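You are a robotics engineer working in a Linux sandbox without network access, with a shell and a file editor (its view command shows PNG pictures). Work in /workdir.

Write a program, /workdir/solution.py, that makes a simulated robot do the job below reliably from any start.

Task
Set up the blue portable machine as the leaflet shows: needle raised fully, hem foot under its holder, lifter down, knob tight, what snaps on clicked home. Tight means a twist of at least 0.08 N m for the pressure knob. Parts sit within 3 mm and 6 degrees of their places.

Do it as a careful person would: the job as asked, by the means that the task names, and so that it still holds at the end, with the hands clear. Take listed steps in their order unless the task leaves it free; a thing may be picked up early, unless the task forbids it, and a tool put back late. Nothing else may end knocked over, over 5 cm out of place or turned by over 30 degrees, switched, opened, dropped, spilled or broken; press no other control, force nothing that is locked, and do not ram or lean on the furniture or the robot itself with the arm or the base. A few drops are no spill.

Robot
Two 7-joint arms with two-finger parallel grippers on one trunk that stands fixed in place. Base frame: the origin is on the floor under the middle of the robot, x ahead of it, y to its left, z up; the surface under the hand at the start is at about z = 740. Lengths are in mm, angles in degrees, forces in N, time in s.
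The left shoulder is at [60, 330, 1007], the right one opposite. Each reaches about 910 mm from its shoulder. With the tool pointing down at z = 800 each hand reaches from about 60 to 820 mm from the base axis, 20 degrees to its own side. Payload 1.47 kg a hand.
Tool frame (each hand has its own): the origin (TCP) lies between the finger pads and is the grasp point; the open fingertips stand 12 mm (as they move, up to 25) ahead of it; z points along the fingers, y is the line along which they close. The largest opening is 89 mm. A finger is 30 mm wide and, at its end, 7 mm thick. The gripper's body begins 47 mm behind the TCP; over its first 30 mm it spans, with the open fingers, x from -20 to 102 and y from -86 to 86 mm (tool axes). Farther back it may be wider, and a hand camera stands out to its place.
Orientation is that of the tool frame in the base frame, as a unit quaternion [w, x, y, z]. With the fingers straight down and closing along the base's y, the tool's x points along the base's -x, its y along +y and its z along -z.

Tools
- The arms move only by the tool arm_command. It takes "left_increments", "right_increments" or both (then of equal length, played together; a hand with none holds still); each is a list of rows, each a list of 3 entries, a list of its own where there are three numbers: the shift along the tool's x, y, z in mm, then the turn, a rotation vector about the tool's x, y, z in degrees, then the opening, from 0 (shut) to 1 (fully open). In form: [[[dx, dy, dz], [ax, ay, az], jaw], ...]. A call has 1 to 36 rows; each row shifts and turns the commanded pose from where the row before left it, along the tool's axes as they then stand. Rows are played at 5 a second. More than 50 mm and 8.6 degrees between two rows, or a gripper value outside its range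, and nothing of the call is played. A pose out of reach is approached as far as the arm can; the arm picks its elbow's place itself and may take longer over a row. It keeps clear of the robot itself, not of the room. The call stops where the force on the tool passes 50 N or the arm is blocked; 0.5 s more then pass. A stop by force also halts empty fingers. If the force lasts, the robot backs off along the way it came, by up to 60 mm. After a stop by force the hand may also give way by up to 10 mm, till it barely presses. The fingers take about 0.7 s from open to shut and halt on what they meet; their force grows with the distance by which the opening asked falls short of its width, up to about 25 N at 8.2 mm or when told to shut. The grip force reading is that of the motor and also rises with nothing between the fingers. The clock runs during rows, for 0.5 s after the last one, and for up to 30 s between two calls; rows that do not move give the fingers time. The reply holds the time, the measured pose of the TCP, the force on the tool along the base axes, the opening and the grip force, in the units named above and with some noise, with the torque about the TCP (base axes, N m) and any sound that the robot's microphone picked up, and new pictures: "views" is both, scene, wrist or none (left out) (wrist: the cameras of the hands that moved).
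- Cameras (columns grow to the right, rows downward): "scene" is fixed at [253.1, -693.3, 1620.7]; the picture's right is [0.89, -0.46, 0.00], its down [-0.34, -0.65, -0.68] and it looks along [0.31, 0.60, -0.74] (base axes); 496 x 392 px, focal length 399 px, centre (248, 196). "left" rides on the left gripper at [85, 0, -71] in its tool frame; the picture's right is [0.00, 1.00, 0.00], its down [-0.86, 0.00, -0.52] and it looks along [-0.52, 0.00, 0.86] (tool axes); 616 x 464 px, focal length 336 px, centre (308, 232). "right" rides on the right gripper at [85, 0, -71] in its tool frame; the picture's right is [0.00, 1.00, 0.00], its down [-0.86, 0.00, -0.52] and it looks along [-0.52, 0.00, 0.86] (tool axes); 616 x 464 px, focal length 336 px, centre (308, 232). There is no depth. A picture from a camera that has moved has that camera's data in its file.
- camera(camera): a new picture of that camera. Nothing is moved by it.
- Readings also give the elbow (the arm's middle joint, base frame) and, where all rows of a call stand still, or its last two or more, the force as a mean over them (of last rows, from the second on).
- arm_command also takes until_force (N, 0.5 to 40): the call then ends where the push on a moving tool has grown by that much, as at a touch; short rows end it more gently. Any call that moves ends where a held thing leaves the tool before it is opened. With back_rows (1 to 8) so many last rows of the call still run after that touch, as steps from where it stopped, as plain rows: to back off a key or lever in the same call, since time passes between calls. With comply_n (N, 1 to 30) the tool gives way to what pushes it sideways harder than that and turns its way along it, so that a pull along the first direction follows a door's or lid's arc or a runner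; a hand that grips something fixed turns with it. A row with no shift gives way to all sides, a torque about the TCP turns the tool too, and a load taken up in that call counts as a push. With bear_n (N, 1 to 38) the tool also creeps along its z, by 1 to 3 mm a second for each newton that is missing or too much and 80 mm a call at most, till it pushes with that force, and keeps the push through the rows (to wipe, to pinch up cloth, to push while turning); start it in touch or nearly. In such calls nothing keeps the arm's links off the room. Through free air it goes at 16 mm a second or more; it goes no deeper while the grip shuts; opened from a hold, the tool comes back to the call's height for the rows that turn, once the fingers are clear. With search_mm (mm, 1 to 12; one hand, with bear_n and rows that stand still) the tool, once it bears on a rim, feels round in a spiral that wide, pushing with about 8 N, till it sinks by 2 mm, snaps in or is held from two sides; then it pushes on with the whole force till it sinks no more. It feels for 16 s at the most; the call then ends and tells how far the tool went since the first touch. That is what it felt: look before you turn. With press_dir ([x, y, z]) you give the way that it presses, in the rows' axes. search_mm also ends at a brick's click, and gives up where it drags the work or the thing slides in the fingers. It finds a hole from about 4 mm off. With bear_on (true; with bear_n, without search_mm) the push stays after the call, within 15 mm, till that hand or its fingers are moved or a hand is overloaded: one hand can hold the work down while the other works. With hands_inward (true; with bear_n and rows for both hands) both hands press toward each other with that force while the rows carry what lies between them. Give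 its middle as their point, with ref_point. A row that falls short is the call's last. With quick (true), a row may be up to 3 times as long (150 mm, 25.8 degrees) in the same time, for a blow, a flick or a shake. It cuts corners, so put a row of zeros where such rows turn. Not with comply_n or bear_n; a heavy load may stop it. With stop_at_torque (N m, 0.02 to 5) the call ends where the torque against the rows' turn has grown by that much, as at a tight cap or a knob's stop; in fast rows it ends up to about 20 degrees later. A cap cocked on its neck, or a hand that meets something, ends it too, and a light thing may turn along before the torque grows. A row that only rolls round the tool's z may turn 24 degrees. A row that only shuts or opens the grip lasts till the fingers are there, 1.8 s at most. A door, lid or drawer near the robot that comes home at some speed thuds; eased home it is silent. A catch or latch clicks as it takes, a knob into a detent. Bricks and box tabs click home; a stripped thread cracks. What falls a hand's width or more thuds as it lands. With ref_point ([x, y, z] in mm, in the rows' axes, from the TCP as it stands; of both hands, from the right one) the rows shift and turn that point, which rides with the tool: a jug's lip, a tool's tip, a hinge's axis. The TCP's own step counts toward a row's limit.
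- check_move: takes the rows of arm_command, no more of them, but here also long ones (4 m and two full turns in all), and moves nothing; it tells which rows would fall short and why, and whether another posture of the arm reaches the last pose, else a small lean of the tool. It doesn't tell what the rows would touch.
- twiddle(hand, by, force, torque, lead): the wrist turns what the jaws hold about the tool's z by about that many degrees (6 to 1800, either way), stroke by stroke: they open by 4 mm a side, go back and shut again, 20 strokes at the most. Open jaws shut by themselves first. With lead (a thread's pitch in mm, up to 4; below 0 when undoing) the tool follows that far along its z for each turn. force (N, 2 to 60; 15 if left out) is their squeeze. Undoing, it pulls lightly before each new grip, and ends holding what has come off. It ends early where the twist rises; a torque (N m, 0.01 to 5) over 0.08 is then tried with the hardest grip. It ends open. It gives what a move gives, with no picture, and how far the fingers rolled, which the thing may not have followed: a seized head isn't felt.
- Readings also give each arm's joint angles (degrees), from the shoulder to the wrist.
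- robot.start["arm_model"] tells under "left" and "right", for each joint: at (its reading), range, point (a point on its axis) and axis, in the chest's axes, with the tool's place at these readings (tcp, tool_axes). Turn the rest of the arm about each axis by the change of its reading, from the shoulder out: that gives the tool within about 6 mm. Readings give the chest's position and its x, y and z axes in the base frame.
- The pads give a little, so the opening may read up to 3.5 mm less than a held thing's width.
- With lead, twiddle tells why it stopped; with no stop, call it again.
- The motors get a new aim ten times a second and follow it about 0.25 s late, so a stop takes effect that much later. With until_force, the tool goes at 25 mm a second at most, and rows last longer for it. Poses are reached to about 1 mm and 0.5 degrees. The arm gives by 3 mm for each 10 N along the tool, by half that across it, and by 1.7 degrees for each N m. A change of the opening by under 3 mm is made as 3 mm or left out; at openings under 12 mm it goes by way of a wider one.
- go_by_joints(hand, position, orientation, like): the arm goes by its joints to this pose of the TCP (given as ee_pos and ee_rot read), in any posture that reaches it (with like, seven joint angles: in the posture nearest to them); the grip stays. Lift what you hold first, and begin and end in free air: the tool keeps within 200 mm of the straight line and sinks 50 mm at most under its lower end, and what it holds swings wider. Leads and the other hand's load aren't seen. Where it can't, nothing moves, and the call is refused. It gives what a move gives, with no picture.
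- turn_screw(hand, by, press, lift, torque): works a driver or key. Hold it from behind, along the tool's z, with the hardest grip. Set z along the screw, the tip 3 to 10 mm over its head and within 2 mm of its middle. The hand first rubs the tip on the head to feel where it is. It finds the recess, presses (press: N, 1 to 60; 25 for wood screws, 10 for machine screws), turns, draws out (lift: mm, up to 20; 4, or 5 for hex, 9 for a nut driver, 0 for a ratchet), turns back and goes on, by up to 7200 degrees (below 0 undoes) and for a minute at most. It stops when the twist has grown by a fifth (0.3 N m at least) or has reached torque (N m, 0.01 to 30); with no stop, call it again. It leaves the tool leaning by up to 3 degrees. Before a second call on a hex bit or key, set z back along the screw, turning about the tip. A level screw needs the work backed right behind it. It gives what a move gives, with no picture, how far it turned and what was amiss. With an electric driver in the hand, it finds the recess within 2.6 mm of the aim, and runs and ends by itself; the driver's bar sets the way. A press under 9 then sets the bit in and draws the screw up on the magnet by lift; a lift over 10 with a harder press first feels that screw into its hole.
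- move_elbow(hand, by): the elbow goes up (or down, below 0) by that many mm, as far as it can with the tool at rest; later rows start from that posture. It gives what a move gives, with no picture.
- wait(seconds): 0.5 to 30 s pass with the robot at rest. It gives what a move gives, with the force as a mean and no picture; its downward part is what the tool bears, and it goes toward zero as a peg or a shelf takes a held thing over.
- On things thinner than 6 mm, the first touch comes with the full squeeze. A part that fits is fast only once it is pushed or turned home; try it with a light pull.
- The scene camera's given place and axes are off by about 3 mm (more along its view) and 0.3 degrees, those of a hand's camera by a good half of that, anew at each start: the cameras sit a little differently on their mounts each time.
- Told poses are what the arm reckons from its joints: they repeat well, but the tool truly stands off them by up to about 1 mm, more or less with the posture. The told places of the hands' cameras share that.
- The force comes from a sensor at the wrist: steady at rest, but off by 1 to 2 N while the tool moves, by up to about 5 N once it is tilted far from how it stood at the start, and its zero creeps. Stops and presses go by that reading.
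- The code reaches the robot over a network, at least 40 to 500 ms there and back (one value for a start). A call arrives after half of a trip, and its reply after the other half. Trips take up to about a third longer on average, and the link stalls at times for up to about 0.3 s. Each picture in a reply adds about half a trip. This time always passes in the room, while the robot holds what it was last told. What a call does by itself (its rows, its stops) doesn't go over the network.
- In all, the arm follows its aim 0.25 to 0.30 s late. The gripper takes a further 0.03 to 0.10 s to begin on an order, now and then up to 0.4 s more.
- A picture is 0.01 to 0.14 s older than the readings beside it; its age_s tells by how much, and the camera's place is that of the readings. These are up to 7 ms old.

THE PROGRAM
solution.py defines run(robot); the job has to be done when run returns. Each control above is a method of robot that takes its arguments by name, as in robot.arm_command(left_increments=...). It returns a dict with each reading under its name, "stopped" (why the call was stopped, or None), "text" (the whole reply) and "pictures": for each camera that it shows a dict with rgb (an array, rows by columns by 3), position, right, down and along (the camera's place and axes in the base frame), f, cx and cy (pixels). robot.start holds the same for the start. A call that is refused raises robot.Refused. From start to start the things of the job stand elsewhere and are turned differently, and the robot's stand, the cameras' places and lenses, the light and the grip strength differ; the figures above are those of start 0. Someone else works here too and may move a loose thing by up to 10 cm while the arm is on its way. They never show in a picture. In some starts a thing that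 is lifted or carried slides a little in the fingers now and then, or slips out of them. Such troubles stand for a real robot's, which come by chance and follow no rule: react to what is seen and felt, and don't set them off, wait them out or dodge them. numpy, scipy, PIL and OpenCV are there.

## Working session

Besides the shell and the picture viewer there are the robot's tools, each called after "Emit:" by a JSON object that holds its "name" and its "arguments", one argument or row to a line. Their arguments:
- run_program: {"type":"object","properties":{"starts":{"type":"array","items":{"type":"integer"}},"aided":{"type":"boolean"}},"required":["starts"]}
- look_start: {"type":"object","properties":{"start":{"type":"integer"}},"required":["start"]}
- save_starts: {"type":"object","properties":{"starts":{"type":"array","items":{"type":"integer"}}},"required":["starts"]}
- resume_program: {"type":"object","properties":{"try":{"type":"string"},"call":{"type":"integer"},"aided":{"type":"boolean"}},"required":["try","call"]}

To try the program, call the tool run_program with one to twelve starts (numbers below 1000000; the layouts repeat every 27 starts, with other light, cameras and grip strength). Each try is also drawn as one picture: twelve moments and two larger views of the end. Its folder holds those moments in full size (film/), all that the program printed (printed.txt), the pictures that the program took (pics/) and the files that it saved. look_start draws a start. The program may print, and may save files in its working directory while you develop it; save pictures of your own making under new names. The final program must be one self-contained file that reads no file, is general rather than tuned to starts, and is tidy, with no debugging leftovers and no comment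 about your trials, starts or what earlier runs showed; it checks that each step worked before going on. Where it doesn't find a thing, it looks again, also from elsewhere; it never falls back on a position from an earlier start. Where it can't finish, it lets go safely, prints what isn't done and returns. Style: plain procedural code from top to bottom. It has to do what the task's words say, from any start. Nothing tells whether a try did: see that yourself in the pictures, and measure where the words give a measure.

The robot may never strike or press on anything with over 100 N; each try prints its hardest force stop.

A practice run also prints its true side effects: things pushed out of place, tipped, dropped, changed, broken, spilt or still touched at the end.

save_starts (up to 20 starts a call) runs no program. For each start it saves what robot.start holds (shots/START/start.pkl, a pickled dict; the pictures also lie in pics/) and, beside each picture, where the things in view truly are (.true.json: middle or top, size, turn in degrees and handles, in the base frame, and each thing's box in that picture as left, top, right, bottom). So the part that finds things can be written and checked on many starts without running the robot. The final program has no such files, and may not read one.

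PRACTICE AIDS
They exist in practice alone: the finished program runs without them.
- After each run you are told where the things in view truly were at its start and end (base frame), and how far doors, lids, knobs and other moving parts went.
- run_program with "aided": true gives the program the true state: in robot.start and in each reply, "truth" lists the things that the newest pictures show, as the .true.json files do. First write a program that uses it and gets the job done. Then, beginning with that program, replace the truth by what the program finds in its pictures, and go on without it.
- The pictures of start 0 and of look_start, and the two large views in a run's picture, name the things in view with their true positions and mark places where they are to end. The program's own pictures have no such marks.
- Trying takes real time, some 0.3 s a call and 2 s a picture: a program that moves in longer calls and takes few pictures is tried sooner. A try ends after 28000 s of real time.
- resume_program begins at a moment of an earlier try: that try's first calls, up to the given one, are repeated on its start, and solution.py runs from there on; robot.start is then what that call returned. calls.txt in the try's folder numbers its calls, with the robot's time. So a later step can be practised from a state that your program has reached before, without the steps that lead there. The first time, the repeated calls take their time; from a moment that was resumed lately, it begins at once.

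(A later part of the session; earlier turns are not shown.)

```bash
cd /workdir; wc -l src/*.py; cat src/k_place.py
```

```text
   84 src/a_base.py
  143 src/b_arm.py
  104 src/c_edges.py
  331 src/d_move.py
   42 src/e_world.py
   71 src/f_camera.py
   64 src/g_parts.py
  202 src/h_find.py
  135 src/i_look.py
  221 src/j_grip.py
  305 src/k_place.py
   86 src/l_controls.py
  104 src/m_job.py
 1892 total
# ---------------------------------------------------------------- putting parts in place

def seat_way(step, T):
    """The poses from which the tool looks at a seat, stands over it, and is at it."""
    above = shifted(T, step['rise'] * Z)
    return [shifted(above, step['up'] * Z - step['back'] * ahead(T)), above, T]


def seat_options(step, hand, grip):
    seat, options = S['machine'] @ step['seat'] @ flat(0, step['slide'], 0), []
    straight = bearing(hand, seat[:3, 3]) - yaw_of(seat)
    for yaw in straight + np.arange(-60, 61, 10) if step['free'] else [0]:
        T = seat @ flat(0, 0, 0, yaw) @ grip['G']
        way = seat_way(step, T) + [swung(T, seat[:3, 3], Z, a) for a in step['swings']]
        options.append(dict(hand=hand, way=way, width=grip['width'] + 7, yaw=yaw, cost=0.4 * abs(yaw - straight) * step['free']))
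    return options


def line_up(hand, step):
    """Bring the held part near its seat and measure both in one picture; gives the part's pose when it is there."""
    plan = begin_at(seat_options(step, hand, S[hand]['held']), 'the place of the ' + step['name'], False)
    find_marks(measure_held(hand, look(hand)), step['seat'][:3, 3])
    step.update(plan=plan, grip=S[hand]['held']['grip'], clicks=S['clicks'])
    return S['machine'] @ step['seat'] @ flat(0, step['slide'], 0, plan['yaw'])


def height_over(hand, P):
    """How high the held part is over the pose P."""
    return (here(hand) @ inv(S[hand]['held']['G']))[2, 3] - P[2, 3]


def push_home(hand, T, direction, force):
    """Push along a direction with this force, going no farther beyond T than the arm gives under it."""
    feel(hand, shifted(here(hand), ((T[:3, 3] - here(hand)[:3, 3]) @ direction + 3 + 0.5 * force) * direction), force, step=1.5)


def gauge(hand, step, P):
    """Learn by touch how low the held part hangs, by standing it on the machine's top before its seat P."""
    held, start = S[hand]['held'], here(hand)
    spot = shifted(P, (TOP - step['seat'][2, 3]) * Z - 21 * S['machine'][:3, 0])
    T = spot @ held['G']
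    go(hand, shifted(T, (start[2, 3] - T[2, 3]) * Z))
    if feel(hand, shifted(T, -(sunk(held) + 2) * Z), 3, step=2):
        held['G'] = shifted(held['G'], height_over(hand, spot) * Z)
    go(hand, shifted(spot @ held['G'], step['rise'] * Z), shifted(P @ held['G'], step['rise'] * Z), step=8)


def silent(step):
    """Whether a part that snaps on has not done so yet."""
    return step['snaps'] and S['clicks'] == step['clicks']


def put_on(hand, step):
    """Lower the held part to its seat, feeling for the way in if it lands on a rim; push it home and leave it there."""
    P, held = line_up(hand, step), S[hand]['held']
    go(hand, shifted(P @ held['G'], step['rise'] * Z), rest=1)
    measure_held(hand, look(hand))
    if step['topples'] and (sunk(held) > 2.5 or S['setbacks']):
        gauge(hand, step, P)
    T = P @ held['G']
    go(hand, shifted(T, step['rise'] * Z), step=8)
    if not feel(hand, shifted(T, (step['entry'] + 3) * Z), 6):
        settle(hand, shifted(T, (step['entry'] + 3) * Z))
    S['placed'] = [(step['kind'], step['seat'] @ flat(0, step['slide'], 0))]
    for tries_left in (2, 1, 0):
        feel(hand, shifted(here(hand), (-step['past'] - sunk(held) - height_over(hand, P)) * Z), 6)
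        if height_over(hand, P) < step['stuck'] or (step['snaps'] and not silent(step)):
            break
        if not tries_left:
            raise Trouble('the %s does not go in' % step['name'])
        feel_round(hand)
    for k, force in enumerate(step['push']):
        if not k or silent(step):
            push_home(hand, shifted(T, -sunk(held) * Z), -Z, force)
    if step['topples'] and silent(step):
        raise Trouble('the %s does not click' % step['name'])
    let_go(hand, step['rise'] - height_over(hand, P) + sunk(held))
    go(hand, seat_way(step, T)[0])


def look_at_seat(step):
    """Gives the hand that left a part at its seat, and its picture of that place."""
    hand = step['plan']['hand']
    options = [o for o in seat_options(step, hand, step['grip']) if abs(o['yaw'] - step['plan']['yaw']) < 6]
    begin_at(options, 'the place of the ' + step['name'], False)
    if S[hand]['jaw'] < step['grip']['width']:
        jaws(hand, WIDEST)
    return hand, masked(look(hand), S['machine'], BODY[:int(step['seat'][2, 3] < 100)])


def inspect(step):
    """Look at a part that was left at its seat; gives the hand that did, and the part's pose in the seat's frame."""
    hand, pic = look_at_seat(step)
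    kind, seat = step['kind'], S['machine'] @ step['seat']
    spread = (1, 1.5, 2, 1, 1, 0.01 if kind in ROUND else 3)
    guesses = {(0, 0), (0, min(step['stuck'], 11) / 2), (0, min(step['stuck'], 11)), (step['slide'] / 2, 0), (step['slide'], 0)}
    fits = [fit_part([pic], PARTS[kind], seat @ flat(0, y, z), spread, (6, 4, 2.5, 1.5)) for y, z in guesses]
    Q, share = max(fits, key=lambda fit: fit[1] - 0.02 * abs(fit[0][2, 3] - seat[2, 3]))
    if share < 0.4:
        S['placed'] = []
        raise Moved('the %s does not show in its place' % step['name'])
    if apart(seat, Q) > 1.5:
        with contextlib.suppress(Moved):
            find_marks(masked(pic, Q, PARTS[kind]['boxes']), step['seat'][:3, 3])
    S['placed'] = [(kind, inv(S['machine']) @ Q)]
    return hand, inv(S['machine'] @ step['seat']) @ Q


def note_fitted(step, D):
    """Accept a part whose pose in its seat's frame is D, if that is near enough."""
    if np.linalg.norm(D[:2, 3]) > 2.8 or abs(D[2, 3]) > 3.5 or (step['kind'] not in ROUND and abs(yaw_of(D)) > 5):
        raise Moved('the %s is not quite in its place' % step['name'])
    S['fitted'].append((step['kind'], step['seat'] @ flat(D[0, 3], D[1, 3], 0)))
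    S['placed'] = []


def press_on(hand, step, force):
    """Press with the fingertips on the part at its seat."""
    gap, height = step['press']
    way = seat_way(step, corner_at(at(S['machine'] @ step['seat'], (0, 0, height - 1)), here(hand)[:3, :3], gap))
    S[hand]['jaw'], S[hand]['way'] = gap, way
    go(hand, way[0], way[1], step=12)
    feel(hand, way[2], 5, step=5)
    push_home(hand, way[2], -Z, force)
    go(hand, way[1], step=8)
    S[hand]['jaw'] = step['grip']['width'] + 7
    go(hand, seat_way(step, S['machine'] @ step['seat'] @ flat(0, 0, 0, step['plan']['yaw']) @ step['grip']['G'])[0])


def see_home(step):
    """Check a part at its seat, and press on it if it stands high or has not clicked as it should."""
    hand, D = inspect(step)
    for force in (28, 36):
        if step['press'] and (silent(step) or D[2, 3] > 3) and np.linalg.norm(D[:2, 3]) < 4:
            press_on(hand, step, force if step['snaps'] else 10)
            hand, D = inspect(step)
    if silent(step):
        raise Trouble('the %s does not click' % step['name'])
    note_fitted(step, D)


def wrench(hand):
    """Force and torque on the tool, in its own axes."""
    return np.array([S[hand]['force'], S[hand]['torque']]) @ here(hand)[:3, :3]


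def twist_on(hand, centre, idle):
    """The twist about the upright through centre that resists a clockwise turn; idle is the wrench of the open hand."""
    force, torque = (wrench(hand) - idle) @ here(hand)[:3, :3].T
    return (torque + np.cross(here(hand)[:3, 3] - centre, force) / 1000)[2]


def tighten(step):
    """Turn the knob on its stud, stroke by stroke, till two strokes in a row find it tight."""
    hand, D = inspect(step)
    half, width = step['swings'][0], step['grip']['width']
    P = S['machine'] @ step['seat'] @ flat(0, 0, 0, step['plan']['yaw'])
    middle, centre, high = P @ step['grip']['G'], P[:3, 3], np.clip(D[2, 3], 2, 8)
    way, angle, tight = seat_way(step, middle), 0, 0

    def arc_to(end):
        return [shifted(swung(middle, centre, Z, a), high * Z) for a in np.linspace(angle, end, int(abs(end - angle) / 8) + 2)[1:]]

    S[hand]['jaw'] = width + 8
    go(hand, way[1], step=12)
    if feel(hand, shifted(middle, high * Z), 6):
        raise Trouble('the fingers met something on their way to the knob')
    for _ in range(45):
        go(hand, *arc_to(half), degrees=8.5, rest=2)
        angle, idle = half, wrench(hand)
        if abs(jaws(hand, 0) - width) > 4:
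            raise Trouble('the knob is not between the fingers')
        held_back = glide(hand, *arc_to(-half), degrees=8.5, stop_at_torque=0.13)['stopped']
        for _ in range(5 if held_back else 0):
            glide(hand, swung(here(hand), centre, Z, -2), rest=3)
            if twist_on(hand, centre, idle) > 0.15:
                break
        tight = tight + 1 if held_back and twist_on(hand, centre, idle) > 0.12 else 0
        angle = wrap(yaw_of(here(hand) @ inv(middle)))
        high = max(2, high - (half - angle) / 450)
        jaws(hand, width + 8)
        if tight == 2:
            break
    lift(hand, step['rise'] - high, step=8)
    go(hand, way[1], way[0])
    if tight < 2:
        raise Trouble('the knob does not get tight')
    note_fitted(step, inspect(step)[1])


def push_along(step):
    """Push the extension along its rail with the side of the left fingers till it is flush with the bed."""
    _, D = inspect(step)
    for force in (5, 8):
        if D[1, 3] < 1.5:
            break
        M, options = S['machine'], []
        side, left = at(M @ step['seat'], (10, 28.5, 16)), M[:3, 1]
        for lean in (0, 15, 30):
            for tilt in (20, 30, 40):
                T = corner_at(side, M[:3, :3] @ turn(X, -tilt) @ aim(0, lean), 0)
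                clear = shifted(T, (D[1, 3] + 20) * left)
                options.append(dict(hand='left', way=[shifted(clear, 70 * Z), clear], T=T, width=0, cost=lean + abs(tilt - 30)))
        plan = begin_at(options, 'the side of the extension', False)
        jaws('left', 0)
        go('left', plan['way'][1], step=12)
        feel('left', plan['T'], force, step=2)
        go('left', *plan['way'][::-1], step=12)
        _, D = inspect(step)
    note_fitted(step, D)


def slide_to(hand, T):
    """Go gently to T; at a touch, come back a little and get into line with it."""
    forward = S['machine'][:3, 0]
    if feel(hand, T, 3, step=1.5):
        short = (T[:3, 3] - here(hand)[:3, 3]) @ forward
        T = shifted(T, -(short + 0.7) * forward)
        glide(hand, T, rest=1)
    settle(hand, T, forward)


def reach_under(hand, T):
    """Slide the fingers along the needle plate to T, under the machine's head."""
    forward = S['machine'][:3, 0]
    go(hand, shifted(T, -12 * forward), step=8, rest=2)
    slide_to(hand, T)
    if (T[:3, 3] - here(hand)[:3, 3]) @ forward > 3.5:
        raise Trouble('something is in the way under the holder')


def leave_foot(hand, step):
    jaws(hand, step['grip']['width'] + 5)
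    S[hand]['held'] = None
    T, forward, way = here(hand), S['machine'][:3, 0], S[hand]['way']
    go(hand, shifted(T, 3 * Z - 3 * forward), shifted(T, 4 * Z - 15 * forward), way[1], step=5)
    go(hand, way[0])


def before_holder(hand, step, G):
    """Go to where the tool waits before the holder."""
    seat = S['machine'] @ step['seat']
    S[hand]['way'] = [here(hand), shifted(seat @ G, 7 * Z - 32 * seat[:3, 0])]
    go(hand, S[hand]['way'][1], rest=1)


def slip_under(hand, step):
    """Slide the foot under its holder, toe to the front and heel raised so that the fingers clear the thumb screw, and leave it there."""
    line_up(hand, step)
    held = S[hand]['held']
    before_holder(hand, step, held['G'])
    find_marks(measure_held(hand, look(hand)), step['seat'][:3, 3])
    fingertips = at(held['G'], (-15, 0, tip_depth(held['width'])))
    reach_under(hand, S['machine'] @ step['seat'] @ pose((-0.2, 0, max(2.4, 1.8 - fingertips[2])), turn(Y, -7)) @ held['G'])
    S['placed'] = [('foot', step['seat'])]
    leave_foot(hand, step)


def slots_bare(pic):
    """Whether both feed slots show dark all along, as they do when no foot lies on them."""
    def shade(y):
        return sample(pic['tone'], project(pic, at(S['machine'], line((34, y, BED), (61, y, BED), 27)[:, :3])))[:, 2]

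    return all(np.mean(np.min([shade(s * y) for y in (5.4, 5.9, 6.4)], 0) < shade(s * 12.5) - 0.5) > 0.8 for s in (1, -1))


def foot_offset(pic, seat):
    """The foot's pose in its seat's frame. It mirrors its surroundings, so its whole outline is sought on a grid."""
    shifts = np.array([(x, y, 0) for x in np.arange(-14, 10.1, 0.5) for y in np.arange(-7, 7.1, 0.5)])
    moves, found = np.c_[shifts @ seat[:3, :3].T, 0 * shifts][:, None], []
    for yaw in range(-24, 25, 2):
        support = edge_support(pic, placed(seat @ flat(0, 0, 0, yaw), PARTS['foot']['edges']) + moves, 0.7)
        score = support - np.minimum(np.abs(shifts) @ (0.015, 0.005, 0) + 0.012 * abs(yaw), 0.17)
        found.append((score.max(), support[score.argmax()], flat(*shifts[score.argmax()], yaw)))
    _, support, D = max(found, key=lambda f: f[0])
    if support < 0.3 or slots_bare(pic):
        S['placed'] = []
        raise Trouble('the foot does not show in its place')
    return D


def set_straight(step):
    """Check the foot under its holder; while it lies off, pinch it where it lies and slide it to its place."""
    width = step['grip']['width']
    G = hold(width, 1, 76, 2)['G']
    for tries_left in (3, 2, 1, 0):
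        hand, pic = look_at_seat(step)
        find_marks(masked(pic, S['machine'] @ step['seat'], [(-24, 24, -11, 11, 0, 5)]), step['seat'][:3, 3], 0.25)
        D = foot_offset(pic, S['machine'] @ step['seat'])
        if np.all(np.abs([D[0, 3], D[1, 3], yaw_of(D)]) < (2.6, 1.3 if tries_left else 1.8, 4.5)):
            return note_fitted(step, D)
        if tries_left:
            S[hand]['jaw'] = width + 6 + 2 * abs(D[1, 3])
            before_holder(hand, step, G)
            seat = S['machine'] @ step['seat']
            T = seat @ flat(min(D[0, 3], -0.5), 0, 0) @ G
            go(hand, shifted(T, 2 * Z - 12 * seat[:3, 0]), step=8)
            T = over_ground(hand, T)
            reach_under(hand, T)
            if abs(jaws(hand, 0) - width) < 3:
                slide_to(hand, shifted(T, (-0.5 - min(D[0, 3], 8)) * seat[:3, 0]))
            leave_foot(hand, step)
    raise Trouble('the foot is not quite in its place')
```

```bash
cd /workdir; cat src/m_job.py; cat src/l_controls.py
```

```text
# ---------------------------------------------------------------- the job

TRIES = 9


def part_step(name, kind, seat, holds, entry, **more):
    """One part of the leaflet.

    seat: its place in the machine's frame; entry: how high over that it first meets the machine;
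    stuck: from what height on it has not found its way in; past: how far beyond the seat the fingers may aim;
    rise, up, back: where the tool waits over the seat and looks from; push: the forces that it gets while still held;
    press: the opening and the height at which fingertips can press on it; topples: it may be let go only once it is fast."""
    step = dict(name=name, kind=kind, seat=flat(*seat), holds=holds, other_holds=[], entry=entry, stuck=3.5, past=2.5,
                rise=entry + 12, up=8, back=48, slide=0, free=seat[2] > TOP, swings=(), snaps=False, push=(), press=None,
                topples=False, place=put_on, finish=see_home)
    return {**step, **more}


def part_steps():
    """The parts in the leaflet's order."""
    def holds(width, height, *leans):
        return [hold(width, height, lean, cost=25 * k) for k, lean in enumerate(leans)]

    def on_post(side, z):
        return (*SOCKETS[side][:2], z)

    cover_holds = [hold(5.2, 4.4, lean, 0, RIB, yaw, range(-32, 33, 2), cost=abs(lean - 25))
                   for yaw in (0, 180) for lean in (10, 25, 38, 50, 57)]
    cover_holds += [hold(25.2, 4.4, lean, 0, RIB, yaw + skew, cost=abs(lean - 25) + 3 * abs(skew) + 20)
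                    for yaw in (90, -90) for skew in (0, -13, 13, -26, 26) for lean in (10, 25, 38, 52)]
    extension_holds = {yaw: [hold(57, 26, lean, x, 0, yaw, (0, -10, 10), cost=abs(x) + abs(lean - 25))
                             for lean in (0, 25, 40, 55) for x in (0, -20, 20)] for yaw in (0, 180)}
    end_holds = [hold(57, 37, lean, x, 0, yaw, (0, -10, 10, -20, 20), cost=100 + abs(x))
                 for lean in (0, 3, 15, 40, 60) for x in (-46, -36, 36, 46) for yaw in (0, 180)]
    foot_holds = [hold(12.5, -1.5, lean, 7, 0, yaw, range(-30, 31, 10), cost=lean) for yaw in (0, 180) for lean in (10, 25, 45, 60)]
    return [
        part_step('bobbin case', 'case', (0, 0, 38.5), holds(32.5, 7.5, 52), 6, rise=32, press=(24, 13)),
        part_step('wound bobbin', 'bobbin', (0, 0, 42.2), holds(20.8, 6.5, 52), 9.5, rise=28, stuck=7, past=-3.8, thread='red'),
        part_step('hook cover', 'cover', (0, 0, 58.5), [hold(5.2, 4.4, 52, 1, RIB)], 4, other_holds=cover_holds,
                  back=62, stuck=2.8, snaps=True, press=(0, 3)),
        part_step('bed extension', 'extension', (33, 71.5, 12), extension_holds[0], 7, other_holds=extension_holds[180] + end_holds,
                  rise=25, slide=17, back=70, up=35, finish=push_along),
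        part_step('empty bobbin', 'bobbin', WINDER, holds(20.8, 1.2, 40, 52, 64), 17.5,
                  stuck=6, snaps=True, push=(25,), press=(8, 11.5), thread=None),
        part_step('pressure knob', 'knob', STUD, holds(26, 3, 27, 38), 15, stuck=10, swings=(45, -45), finish=tighten),
        *[part_step(side + ' spool post', 'post', on_post(side, 238.5), holds(6, 14, 42, 54), 8.5,
                    stuck=5.5, snaps=True, push=(25, 31, 37), press=(8, 13), topples=True) for side in HANDS],
        *[part_step(side + ' felt', 'felt', on_post(side, 251.5), holds(29.5, -1.5, 40, 52), 62, stuck=25, press=(10, 5)) for side in HANDS],
        *[part_step(colour + ' reel', 'reel', on_post(side, 256.5), holds(30, 14, 40, 52), 57, stuck=25, press=(10, 42), thread=colour)
          for side, colour in zip(HANDS, ('red', 'yellow'))],
        *[part_step(side + ' spool cap', 'cap', on_post(side, 298.5), holds(14, 4.5, 40, 52), 15,
                    stuck=11, snaps=True, push=(18,), press=(16, 4)) for side in HANDS],
        part_step('hem foot', 'foot', (46.2, 0, BED), [hold(12.5, -1.5, lean, 2, cost=15 * abs(lean - 69)) for lean in (69, 67)], 0,
                  other_holds=foot_holds, rise=2, back=60, up=22, place=slip_under, finish=set_straight),
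    ]


def fit(step):
    """Bring a part to its seat, unless it was last seen there, and make it fast."""
    if not S['placed'] or any(map(holding, HANDS)):
        S['placed'] = []
        step['place'](fetch(step), step)
    step['finish'](step)


def persist(action, *what):
    """Do something, trying again after trouble."""
    moved = False
    for S['setbacks'] in range(TRIES):
        try:
            if moved:
                find_machine()
                moved = False
            return action(*what)
        except Trouble as trouble:
            for hand in HANDS:
                holding(hand)
                back_out(hand)
            if S['setbacks'] == TRIES - 1:
                raise
            print('Trying again:', trouble)
            moved = moved or isinstance(trouble, Moved)


def run(robot):
    *steps, foot = part_steps()
    todo = [(step['name'], fit, step) for step in steps] + [('needle', raise_needle), (foot['name'], fit, foot), ('lifter', lower_lifter)]
    try:
        begin(robot)
        notice(find_machine(), PARTS, S['machine'][:3, 3], 450)
        for view in AROUND[2::-1]:
            survey(*view)
        while todo:
            persist(*todo[0][1:])
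            todo.pop(0)
    except Trouble as trouble:
        print('Giving up: %s. Not done: %s.' % (trouble, ', '.join(job[0] for job in todo)))
    for hand in HANDS:
        try:
            if holding(hand):
                set_down(hand)
            park(hand)
        except Trouble as trouble:
            print('While clearing the hands:', trouble)


# ---------------------------------------------------------------- the wheel and the lifter

def mark_angle(pic):
    """The way that the red mark on the wheel's face points, from the back over the top, in degrees."""
    grid = np.array([(x, 0, z) for x in np.arange(-23, 23, 0.25) for z in np.arange(-23, 23, 0.25) if x * x + z * z < 23 ** 2])
    points = at(S['machine'], WHEEL - 5 * Y + grid)
    red = grid[(sample(pic['tone'], project(pic, points))[:, 0] > 0.6) & shows(pic, points)]
    if not 100 < len(red) < 1200:
        raise Trouble('the red mark of the wheel does not show')
    along = np.linalg.svd(red - red.mean(0), full_matrices=False)[2][0]
    x, _, z = along * np.sign(along @ red.mean(0))
    return np.degrees(np.arctan2(z, x))


def wheel_pose(lean, back=0):
    """The tool's pose with its fingers around the wheel and its camera before the wheel's face."""
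    R = S['machine'][:3, :3] @ aim(0, lean, -90)
    return pose(at(S['machine'], WHEEL) - R[:, 2] * (13 + back), R)


def raise_needle():
    """Turn the wheel stroke by stroke, its top toward the front, till its red mark is on top."""
    hand, stroke = 'right', 35
    options = [dict(hand=hand, way=[wheel_pose(lean, 55), wheel_pose(lean), wheel_pose(lean + stroke)], width=WIDEST, cost=0, lean=lean)
               for lean in range(-10, 66, 5)]
    first = lean = begin_at(options, 'the wheel', False)['lean']
    jaws(hand, WIDEST)
    find_marks(look(hand), WINDER)
    go(hand, wheel_pose(lean), step=10, rest=1)

    def roll_to(end):
        go(hand, *[wheel_pose(a) for a in np.linspace(lean, end, int(abs(end - lean) / 5) + 2)[1:]], rest=1)
        return end

    for _ in range(10):
        todo = (90 - mark_angle(look(hand)) + 90) % 360 - 90
        if abs(todo) < 3:
            break
        if not first - 8 < lean + todo < first + stroke + 4:
            lean = roll_to(first if todo > 0 else first + stroke)
        if not 50 < jaws(hand, 0) < 62:
            jaws(hand, WIDEST)
            break
        lean = roll_to(np.clip(lean + todo, first - 8, first + stroke + 4))
        jaws(hand, WIDEST)
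    go(hand, wheel_pose(lean, 55), step=10)
    if abs(todo) >= 3:
        raise Trouble('the red mark of the wheel does not come to the top')


def paddle_at(angle):
    """The pose, in the room, of the lifter when it is turned down by this angle."""
    return S['machine'] @ pose(LIFTER, turn(Y, -angle))


def lifter_angle(pic):
    points = np.array([(x, y, 3.5) for x in np.arange(-78, -57, 3) for y in np.arange(-8, 9, 4)])
    angles = np.arange(-10, 71, 2)
    red = np.array([coloured(pic, at(paddle_at(a), points), 'red') for a in angles])
    if red.max() < 0.4:
        raise Trouble('the lifter does not show')
    return angles[red > red.max() - 0.1].mean()


def lower_lifter():
    """Press the lifter's paddle down along its arc with the shut fingers."""
    options = []
    for hand in HANDS:
        for lean in (84, 88, 92):
            way = [corner_at(at(paddle_at(a), (-60, 0, 3)), S['machine'][:3, :3] @ aim(0, lean), 0) for a in (-8, 20, 48)]
            options.append(dict(hand=hand, way=[shifted(way[0], -70 * ahead(way[0]))] + way, width=0, cost=abs(lean - 88)))
    plan = begin_at(options, 'the lifter', False)
    hand, R = plan['hand'], plan['way'][0][:3, :3]
    jaws(hand, 0)
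    go(hand, plan['way'][1], step=10)
    for angle in range(0, 49, 8):
        T = corner_at(at(paddle_at(angle), (-60, 0, 3)), R, 0)
        if feel(hand, T, 15):
            break
    blocked = angle < 48 or np.linalg.norm(here(hand)[:3, 3] - T[:3, 3]) > 5
    go(hand, shifted(here(hand), 4 * Z - 6 * ahead(here(hand))), shifted(here(hand), 10 * Z - 40 * ahead(here(hand))), plan['way'][0], step=10)
    jaws(hand, WIDEST)
    if blocked or lifter_angle(look(hand)) < 35:
        raise Trouble('the lifter does not go all the way down')
```

```bash
cd /workdir; cat src/a_base.py src/d_move.py
```

```text
import contextlib
import heapq

import cv2
import numpy as np
from scipy.spatial.transform import Rotation

X, Y, Z = np.eye(3)
HANDS = ('left', 'right')
TABLE = 740.0
CHANCE = np.random.default_rng(0)
S = {}


class Trouble(Exception):
    """A step did not work out; the text says what was seen or felt."""


class Moved(Trouble):
    """The machine may have been shifted and has to be found anew."""


# ---------------------------------------------------------------- poses

def vec(*v):
    return np.array(v, float)


def unit(v):
    return np.asarray(v, float) / np.linalg.norm(v)


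def turn(axis, deg):
    return Rotation.from_rotvec(unit(axis) * np.radians(deg)).as_matrix()


def pose(p=(0, 0, 0), R=np.eye(3)):
    T = np.eye(4)
    T[:3, :3], T[:3, 3] = R, p
    return T


def flat(x, y, z, yaw=0.0):
    return pose((x, y, z), turn(Z, yaw))


def inv(T):
    return pose(-T[:3, :3].T @ T[:3, 3], T[:3, :3].T)


def at(T, p):
    return np.asarray(p, float) @ T[:3, :3].T + T[:3, 3]


def shifted(T, d):
    return pose(T[:3, 3] + d, T[:3, :3])


def swung(T, point, axis, deg):
    R = turn(axis, deg)
    return pose(point - R @ point, R) @ T


def rotvec(R):
    return np.degrees(Rotation.from_matrix(R).as_rotvec())


def nudge(x):
    """A pose from a shift (mm) and a rotation vector (degrees)."""
    return pose(x[:3], Rotation.from_rotvec(np.radians(x[3:6])).as_matrix())


def yaw_of(T):
    return np.degrees(np.arctan2(T[1, 0], T[0, 0]))


def wrap(deg):
    return (deg + 180) % 360 - 180


def aim(heading, lean, roll=180):
    """Tool axes: fingers leaning from straight down toward the heading; roll 180 has the camera on top."""
    return turn(Z, heading) @ turn(Y, -lean) @ np.diag([-1.0, 1.0, -1.0]) @ turn(Z, roll)


# ---------------------------------------------------------------- moving

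def note(reply):
    for hand in HANDS:
        if hand + '_ee_pos' in reply:
            w, x, y, z = reply[hand + '_ee_rot']
            S[hand].update(T=pose(reply[hand + '_ee_pos'], Rotation.from_quat([x, y, z, w]).as_matrix()),
                           joints=np.array(reply[hand + '_joint angles'], float),
                           force=np.array(reply[hand + '_ft_force'], float),
                           torque=np.array(reply[hand + '_ft_torque'], float),
                           width=float(reply[hand + '_grip_width']))
    sounds = ' '.join(reply['text'].split('heard:')[1:])
    S['clicks'] += any(word in sounds for word in ('click', 'snap', 'pop'))
    return reply


def here(hand):
    return S[hand]['T']


def other(hand):
    return HANDS[hand == 'left']


def play(hand, rows, **options):
    """Play rows of shift and turn with the opening that the hand was last told."""
    rows = [[list(map(float, r[:3])), list(map(float, r[3:])), float(S[hand]['jaw'] / WIDEST)] for r in rows]
    for k in range(0, len(rows), 36):
        reply = note(S['robot'].arm_command(**{hand + '_increments': rows[k:k + 36]}, **options))
        if reply['stopped']:
            break
    return reply


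def glide(hand, *way, step=20.0, degrees=6.0, rest=0, **options):
    """Take the tool straight through these poses; step is the length of a row."""
    rows, last = [], here(hand)
    for T in way:
        for P in between(last, T, step, degrees):
            D, last = inv(last) @ P, P
            rows.append(np.r_[D[:3, 3], rotvec(D[:3, :3])])
    return play(hand, rows + [np.zeros(6)] * rest, **options)


def upset(hand, stopped):
    """The trouble that a stop in free air means; a posture in which the arm met something is shunned from then on."""
    if 'blocked' in stopped or 'leant on' in stopped:
        S['sore'].append(S[hand]['joints'])
    return Trouble(stopped) if 'held thing' in stopped else Moved(stopped)


def go(hand, *way, **options):
    """Glide through free air."""
    reply = glide(hand, *way, **options)
    stopped = reply['stopped'] or ('leant on' in reply['text'] and 'the arm leant on something')
    if not stopped and np.linalg.norm(here(hand)[:3, 3] - way[-1][:3, 3]) > 3:
        stopped = glide(hand, way[-1], step=5, rest=1, until_force=6)['stopped']
    if stopped:
        raise upset(hand, stopped)


def settle(hand, T, loose=0 * X):
    """Bring the tool, which is close by, to T within a few tenths of a millimetre, unless something resists.

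    Along the direction loose, and in its turn, it then need not be as exact."""
    idle = S[hand]['force']
    for _ in range(8 if loose.any() else 5):
        D = inv(here(hand)) @ T
        miss, off = np.r_[D[:3, 3], rotvec(D[:3, :3])], T[:3, 3] - here(hand)[:3, 3]
        error = np.abs(np.r_[off - 0.6 * (off @ loose) * loose, 0.5 * miss[3:]]).max()
        if not 0.35 < error < 3.5 or np.linalg.norm(S[hand]['force'] - idle) > 2.5:
            return
        play(hand, [0.6 * miss, np.zeros(6)])


def feel(hand, T, force, step=3.0):
    """Glide to T or until the push has grown by the force, and end without pushing; tells whether it has."""
    stopped = glide(hand, T, step=step, degrees=3, until_force=force)['stopped']
    if stopped and 'force on the tool' not in stopped:
        raise upset(hand, stopped)
    short = here(hand)[:3, 3] - T[:3, 3]
    if not stopped and np.linalg.norm(short) > 2:
        glide(hand, shifted(here(hand), short), step=8)
    return bool(stopped)


def feel_round(hand):
    """Bear on a rim and feel round for the way in, then ease off."""
    down = (-Z @ here(hand)[:3, :3]).tolist()
    play(hand, [np.zeros(6)] * 6, bear_n=10, press_dir=down, search_mm=4)
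    play(hand, [np.zeros(6)] * 5, bear_n=1, press_dir=down)


def lift(hand, by, step=12.0):
    go(hand, shifted(here(hand), by * Z), step=step)


def jaws(hand, width):
    S[hand]['jaw'] = min(width, WIDEST)
    play(hand, [np.zeros(6)] * 2)
    return S[hand]['width']


# ---------------------------------------------------------------- planning

def load_balls(hand):
    """What the hand holds, as balls in the tool's frame."""
    held = S[hand]['held']
    if not held:
        return []
    x, y, z = PARTS[held['kind']]['size']
    r = min(x, y, max(z / 2, 7))
    spread = [np.linspace(r - half, half - r, int(half / r + 0.9)) if half > r else [0] for half in (x, y, z / 2)]
    centres = at(inv(held['G']), [(a, b, c + z / 2) for a in spread[0] for b in spread[1] for c in spread[2]])
    return np.c_[centres, np.full(len(centres), r * 1.15)]


def clearances(hand, joints, blocks, width, load=()):
    """For rows of joint angles, the arm's balls and each one's distance from the blocks and from the other arm at rest."""
    centres, radii = arm_balls(hand, joints, width, load)
    theirs, their_radii = arm_balls(other(hand), S[other(hand)]['rest'], WIDEST)
    away = np.linalg.norm(centres[:, :, None] - theirs[0, FINGERS::2], axis=-1) - their_radii[FINGERS::2]
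    return centres, np.minimum(gaps(centres, radii, blocks), away.min(2) - radii - 30)


def hand_room(way, width, blocks, fingers):
    """The least distance of the hand from the blocks at these poses; with fingers, of those too, leaving out table and trays."""
    balls = hand_balls(width)
    centres = np.array([at(T, balls[:, :3]) for T in way])
    room = gaps(centres[:, FINGERS:], balls[FINGERS:, 3], blocks).min()
    return min(room, 3 + gaps(centres[:, :FINGERS], balls[:FINGERS, 3], blocks[1 + len(S['trays']):]).min()) if fingers else room


def way_strain(hand, joints, way, blocks):
    """For rows of joint angles at the first pose of a way, how awkward its worst point is."""
    worst = 0
    for T in [way[0]] + [P for A, B in zip(way, way[1:]) for P in between(A, B, 50, 20)]:
        joints, miss = follow(hand, joints, T)
        gap = clearances(hand, joints, blocks, 0)[1][:, -ARM:]
        tight = 1.5 * np.maximum(0, 35 - gap.min(1)) + 8 * np.maximum(0, 35 - gap[:, -3:].min(1))
        sore = 400 * np.any([np.abs(joints - q).max(1) < 20 for q in S['sore']], 0)
        worst = np.maximum(worst, strain(hand, joints) + NEVER * ((miss > 1.5) | (gap.min(1) < 0)) + tight + sore)
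    return worst


def best_posture(hand, way, blocks):
    """The posture at the first pose from which the arm best follows the others, and how awkward that is."""
    start = postures(hand, way[0])
    if not len(start):
        return None, np.inf
    cost = strain(hand, start) + 0.04 * np.abs(start - S[hand]['joints']).sum(1)
    cost += 0.15 * max(0, -way[-1][1, 3] * np.sign(SHOULDER[hand][1]))
    cost += 3 * np.maximum(0, 10 - clearances(hand, start, blocks, 0)[1][:, -ARM:].min(1))
    keep = np.argsort(cost)[:90:2]
    cost = 0.5 * cost[keep] + way_strain(hand, start[keep], way, blocks)
    return start[keep][cost.argmin()], cost.min()


def choose(options, fingers=True):
    """The best of the options with its posture, or None if none will do.

    Each is a dict with hand, way, width and cost, and maybe a last test,
    or the thing that it reaches for and the opening (gape) with which it first looks at that."""
    best, blocks = None, {}
    queue = [(option['cost'], k, False) for k, option in enumerate(options)]
    heapq.heapify(queue)
    while queue and queue[0][0] < (best['cost'] - 15 if best else NEVER):
        cost, k, has_room = heapq.heappop(queue)
        option = options[k]
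        hand, way, thing = option['hand'], option['way'], option.get('thing')
        if id(thing) not in blocks:
            blocks[id(thing)] = obstacles(thing)
        if has_room:
            joints, more = best_posture(hand, way, blocks[id(thing)])
            if cost + more < (best['cost'] if best else NEVER) and option.get('test', lambda option: True)(option):
                best = dict(option, joints=joints, cost=cost + more)
        else:
            room = hand_room(way, option['width'], blocks[id(thing)], fingers)
            room = min(room, hand_room(way[:1], option['gape'], blocks[id(thing)], True)) if thing else room
            heapq.heappush(queue, (cost + 5 * max(0, 15 - room) + NEVER * (room < 2), k, True))
    return best


def stepping_stones(hand, joints):
    """Postures above and behind this one."""
    T, out = tool_pose(hand, joints), []
    inward = unit((SHOULDER[hand] - T[:3, 3]) * (1, 1, 0))
    for up, back in ((40, 0), (40, 90), (90, 0), (150, 60), (260, 60), (1120 - T[2, 3], 0), (1130 - T[2, 3], 170)):
        q = joints[None]
        for P in between(T, shifted(T, up * Z + back * inward), 40, 15):
            q, miss = follow(hand, q, P)
        if miss[0] < 2:
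            out.append(q[0])
    return out


def bow(hand, a, b):
    """How far a point ahead of the tool strays from a straight line when the joints go evenly from a to b."""
    arm = links(hand, np.linspace(a, b, 13))
    points = arm['p'] + 80 * arm['R'][:, :, 2]
    return np.linalg.norm(points - np.linspace(points[0], points[-1], 13), axis=1).max()


def find_route(hand, goal, barred):
    """Postures that lead to the goal with the arm clear all the way, without the barred legs; None if there are none."""
    blocks, width, load, now = obstacles(), S[hand]['width'], load_balls(hand), S[hand]['joints']
    ends, room = clearances(hand, np.array([now, goal]), blocks, width, load)

    def clear(a, b):
        if any(min(np.abs(np.r_[a, b] - leg).max(), np.abs(np.r_[b, a] - leg).max()) < 3 for leg in barred):
            return False
        joints = np.linspace(a, b, int(np.abs(b - a).max() / 2) + 3)
        if bow(hand, a, b) > 300:
            return False
        centres, gap = clearances(hand, joints, blocks, width, load)
        need = np.min([room[k] - 3 + 0.08 * np.linalg.norm(centres - ends[k], axis=-1) for k in (0, 1)], 0)
        return bool(np.all(gap > np.minimum(need, 25)))

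    if clear(now, goal):
        return [goal]
    home = S[hand]['rest']
    trees = [[now]], [[goal]]
    hints = [stepping_stones(hand, q) + [home] for q in (now, goal)]
    for n in range(2000):
        near, far = trees[n % 2], trees[1 - n % 2]
        base = near[CHANCE.integers(len(near))][-1]
        q = base + CHANCE.normal(size=7) * CHANCE.choice([2, 6, 20]) + CHANCE.uniform(0, 0.3) ** 2 * 3 * (home - base)
        q = hints[n % 2].pop(0) if hints[n % 2] else q
        path = min(near, key=lambda path: np.linalg.norm(path[-1] - q))
        if strain(hand, q[None])[0] < NEVER and clear(path[-1], q):
            near.append(path + [q])
            for rest in sorted(far, key=lambda path: np.linalg.norm(path[-1] - q))[:2]:
                if clear(q, rest[-1]):
                    stones, route = (near[-1] + rest[::-1])[::1 - 2 * (n % 2)], []
                    while len(stones) > 1:
                        stones = stones[next(k for k in range(len(stones) - 1, 0, -1) if k == 1 or clear(stones[0], stones[k])):]
                        route.append(stones[0])
                    return route
    return None


def take_leg(hand, goal):
    """Go evenly by the joints to a posture; tells whether the arm got there.

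    With a load the robot takes only ways that are nearly straight, so the leg is cut into short ones,
    and the tool is led along those that it will not take."""
    start = S[hand]['joints']
    stray, swing = (25, 45) if S[hand]['held'] else (120, 360)
    stops = np.linspace(start, goal, int(max(np.sqrt(bow(hand, start, goal) / stray), np.abs(goal - start).max() / swing)) + 2)
    for last, joints in zip(stops, stops[1:]):
        T = tool_pose(hand, joints)
        x, y, z, w = Rotation.from_matrix(T[:3, :3]).as_quat()
        try:
            reply = note(S['robot'].go_by_joints(hand=hand, position=T[:3, 3].tolist(), orientation=[w, x, y, z], like=joints.tolist()))
            if reply['stopped']:
                raise upset(hand, reply['stopped'])
        except S['robot'].Refused:
            if not S[hand]['held']:
                return False
            go(hand, *[tool_pose(hand, q) for q in np.linspace(last, joints, 4)[1:]], rest=1)
        arm, wanted = links(hand, S[hand]['joints']), links(hand, joints)
        if np.linalg.norm(arm['elbow'] - wanted['elbow']) > 90 or np.linalg.norm(arm['p'] - wanted['p']) > 10:
            return False
    return True


def travel(hand, goal):
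    """Go to a posture by a clear route; tells whether that worked."""
    barred, S[hand]['way'] = [], None
    for _ in range(4):
        route = find_route(hand, goal, barred)
        if route is None:
            break
        for joints in route:
            start = S[hand]['joints']
            if not take_leg(hand, joints):
                barred += [np.r_[start, joints], np.r_[S[hand]['joints'], joints]]
                break
        else:
            return True
    return False


def park(hand):
    if np.abs(S[hand]['joints'] - S[hand]['rest']).max() > 15 and not travel(hand, S[hand]['rest']):
        raise Trouble('the %s arm does not get back to its rest' % hand)


def ready(plan):
    """Whether the tool is at the plan's first pose, in a posture that is about as good as the planned one."""
    hand, way = plan['hand'], plan['way']
    now, planned = way_strain(hand, np.array([S[hand]['joints'], plan['joints']]), way, obstacles(plan.get('thing')))
    return np.all(np.abs(here(hand) - way[0]) < (0.05, 0.05, 0.05, 10)) and now < planned + 120


def begin_at(options, what, fingers=True):
    """Go to the first pose of the best option that the robot will go to, and give that option.

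    After setbacks the choice is left more to chance, so that the same way is not tried over and over."""
    options = [dict(o, cost=o['cost'] + CHANCE.uniform(0, 40 * min(S['setbacks'], 4))) for o in options]
    for _ in range(4):
        plan = choose(options, fingers)
        if plan is None:
            break
        hand, first = plan['hand'], plan['way'][0]
        park(other(hand))
        if plan.get('gape', WIDEST) < S[hand]['jaw']:
            jaws(hand, plan['gape'])
        if not ready(plan):
            travel(hand, plan['joints'])
        if ready(plan):
            if 'gape' in plan:
                jaws(hand, plan['gape'])
            S[hand]['way'] = plan['way']
            return plan
        options = [o for o in options if o['hand'] != hand or np.any(np.abs(o['way'][0] - first) > (0.2, 0.2, 0.2, 30))]
    raise Trouble('no arm reaches ' + what)


def back_out(hand):
    """Leave the last place of work by the way on which the tool came; what is stuck there is let go."""
    way, S[hand]['way'] = S[hand]['way'], None
    if way and len(way) > 1 and np.linalg.norm(here(hand)[:3, 3] - way[0][:3, 3]) > 10:
        if not S[hand]['held'] and S[hand]['jaw'] == 0 and S[hand]['width'] > 2:
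            jaws(hand, S[hand]['width'] + 10)
        if glide(hand, way[1], step=5, degrees=3, until_force=10)['stopped'] and holding(hand):
            jaws(hand, S[hand]['width'] + 7)
            S[hand]['held'] = None
            glide(hand, way[1], step=5, degrees=3, until_force=10)
        glide(hand, way[0], step=5, degrees=3, until_force=10)
```

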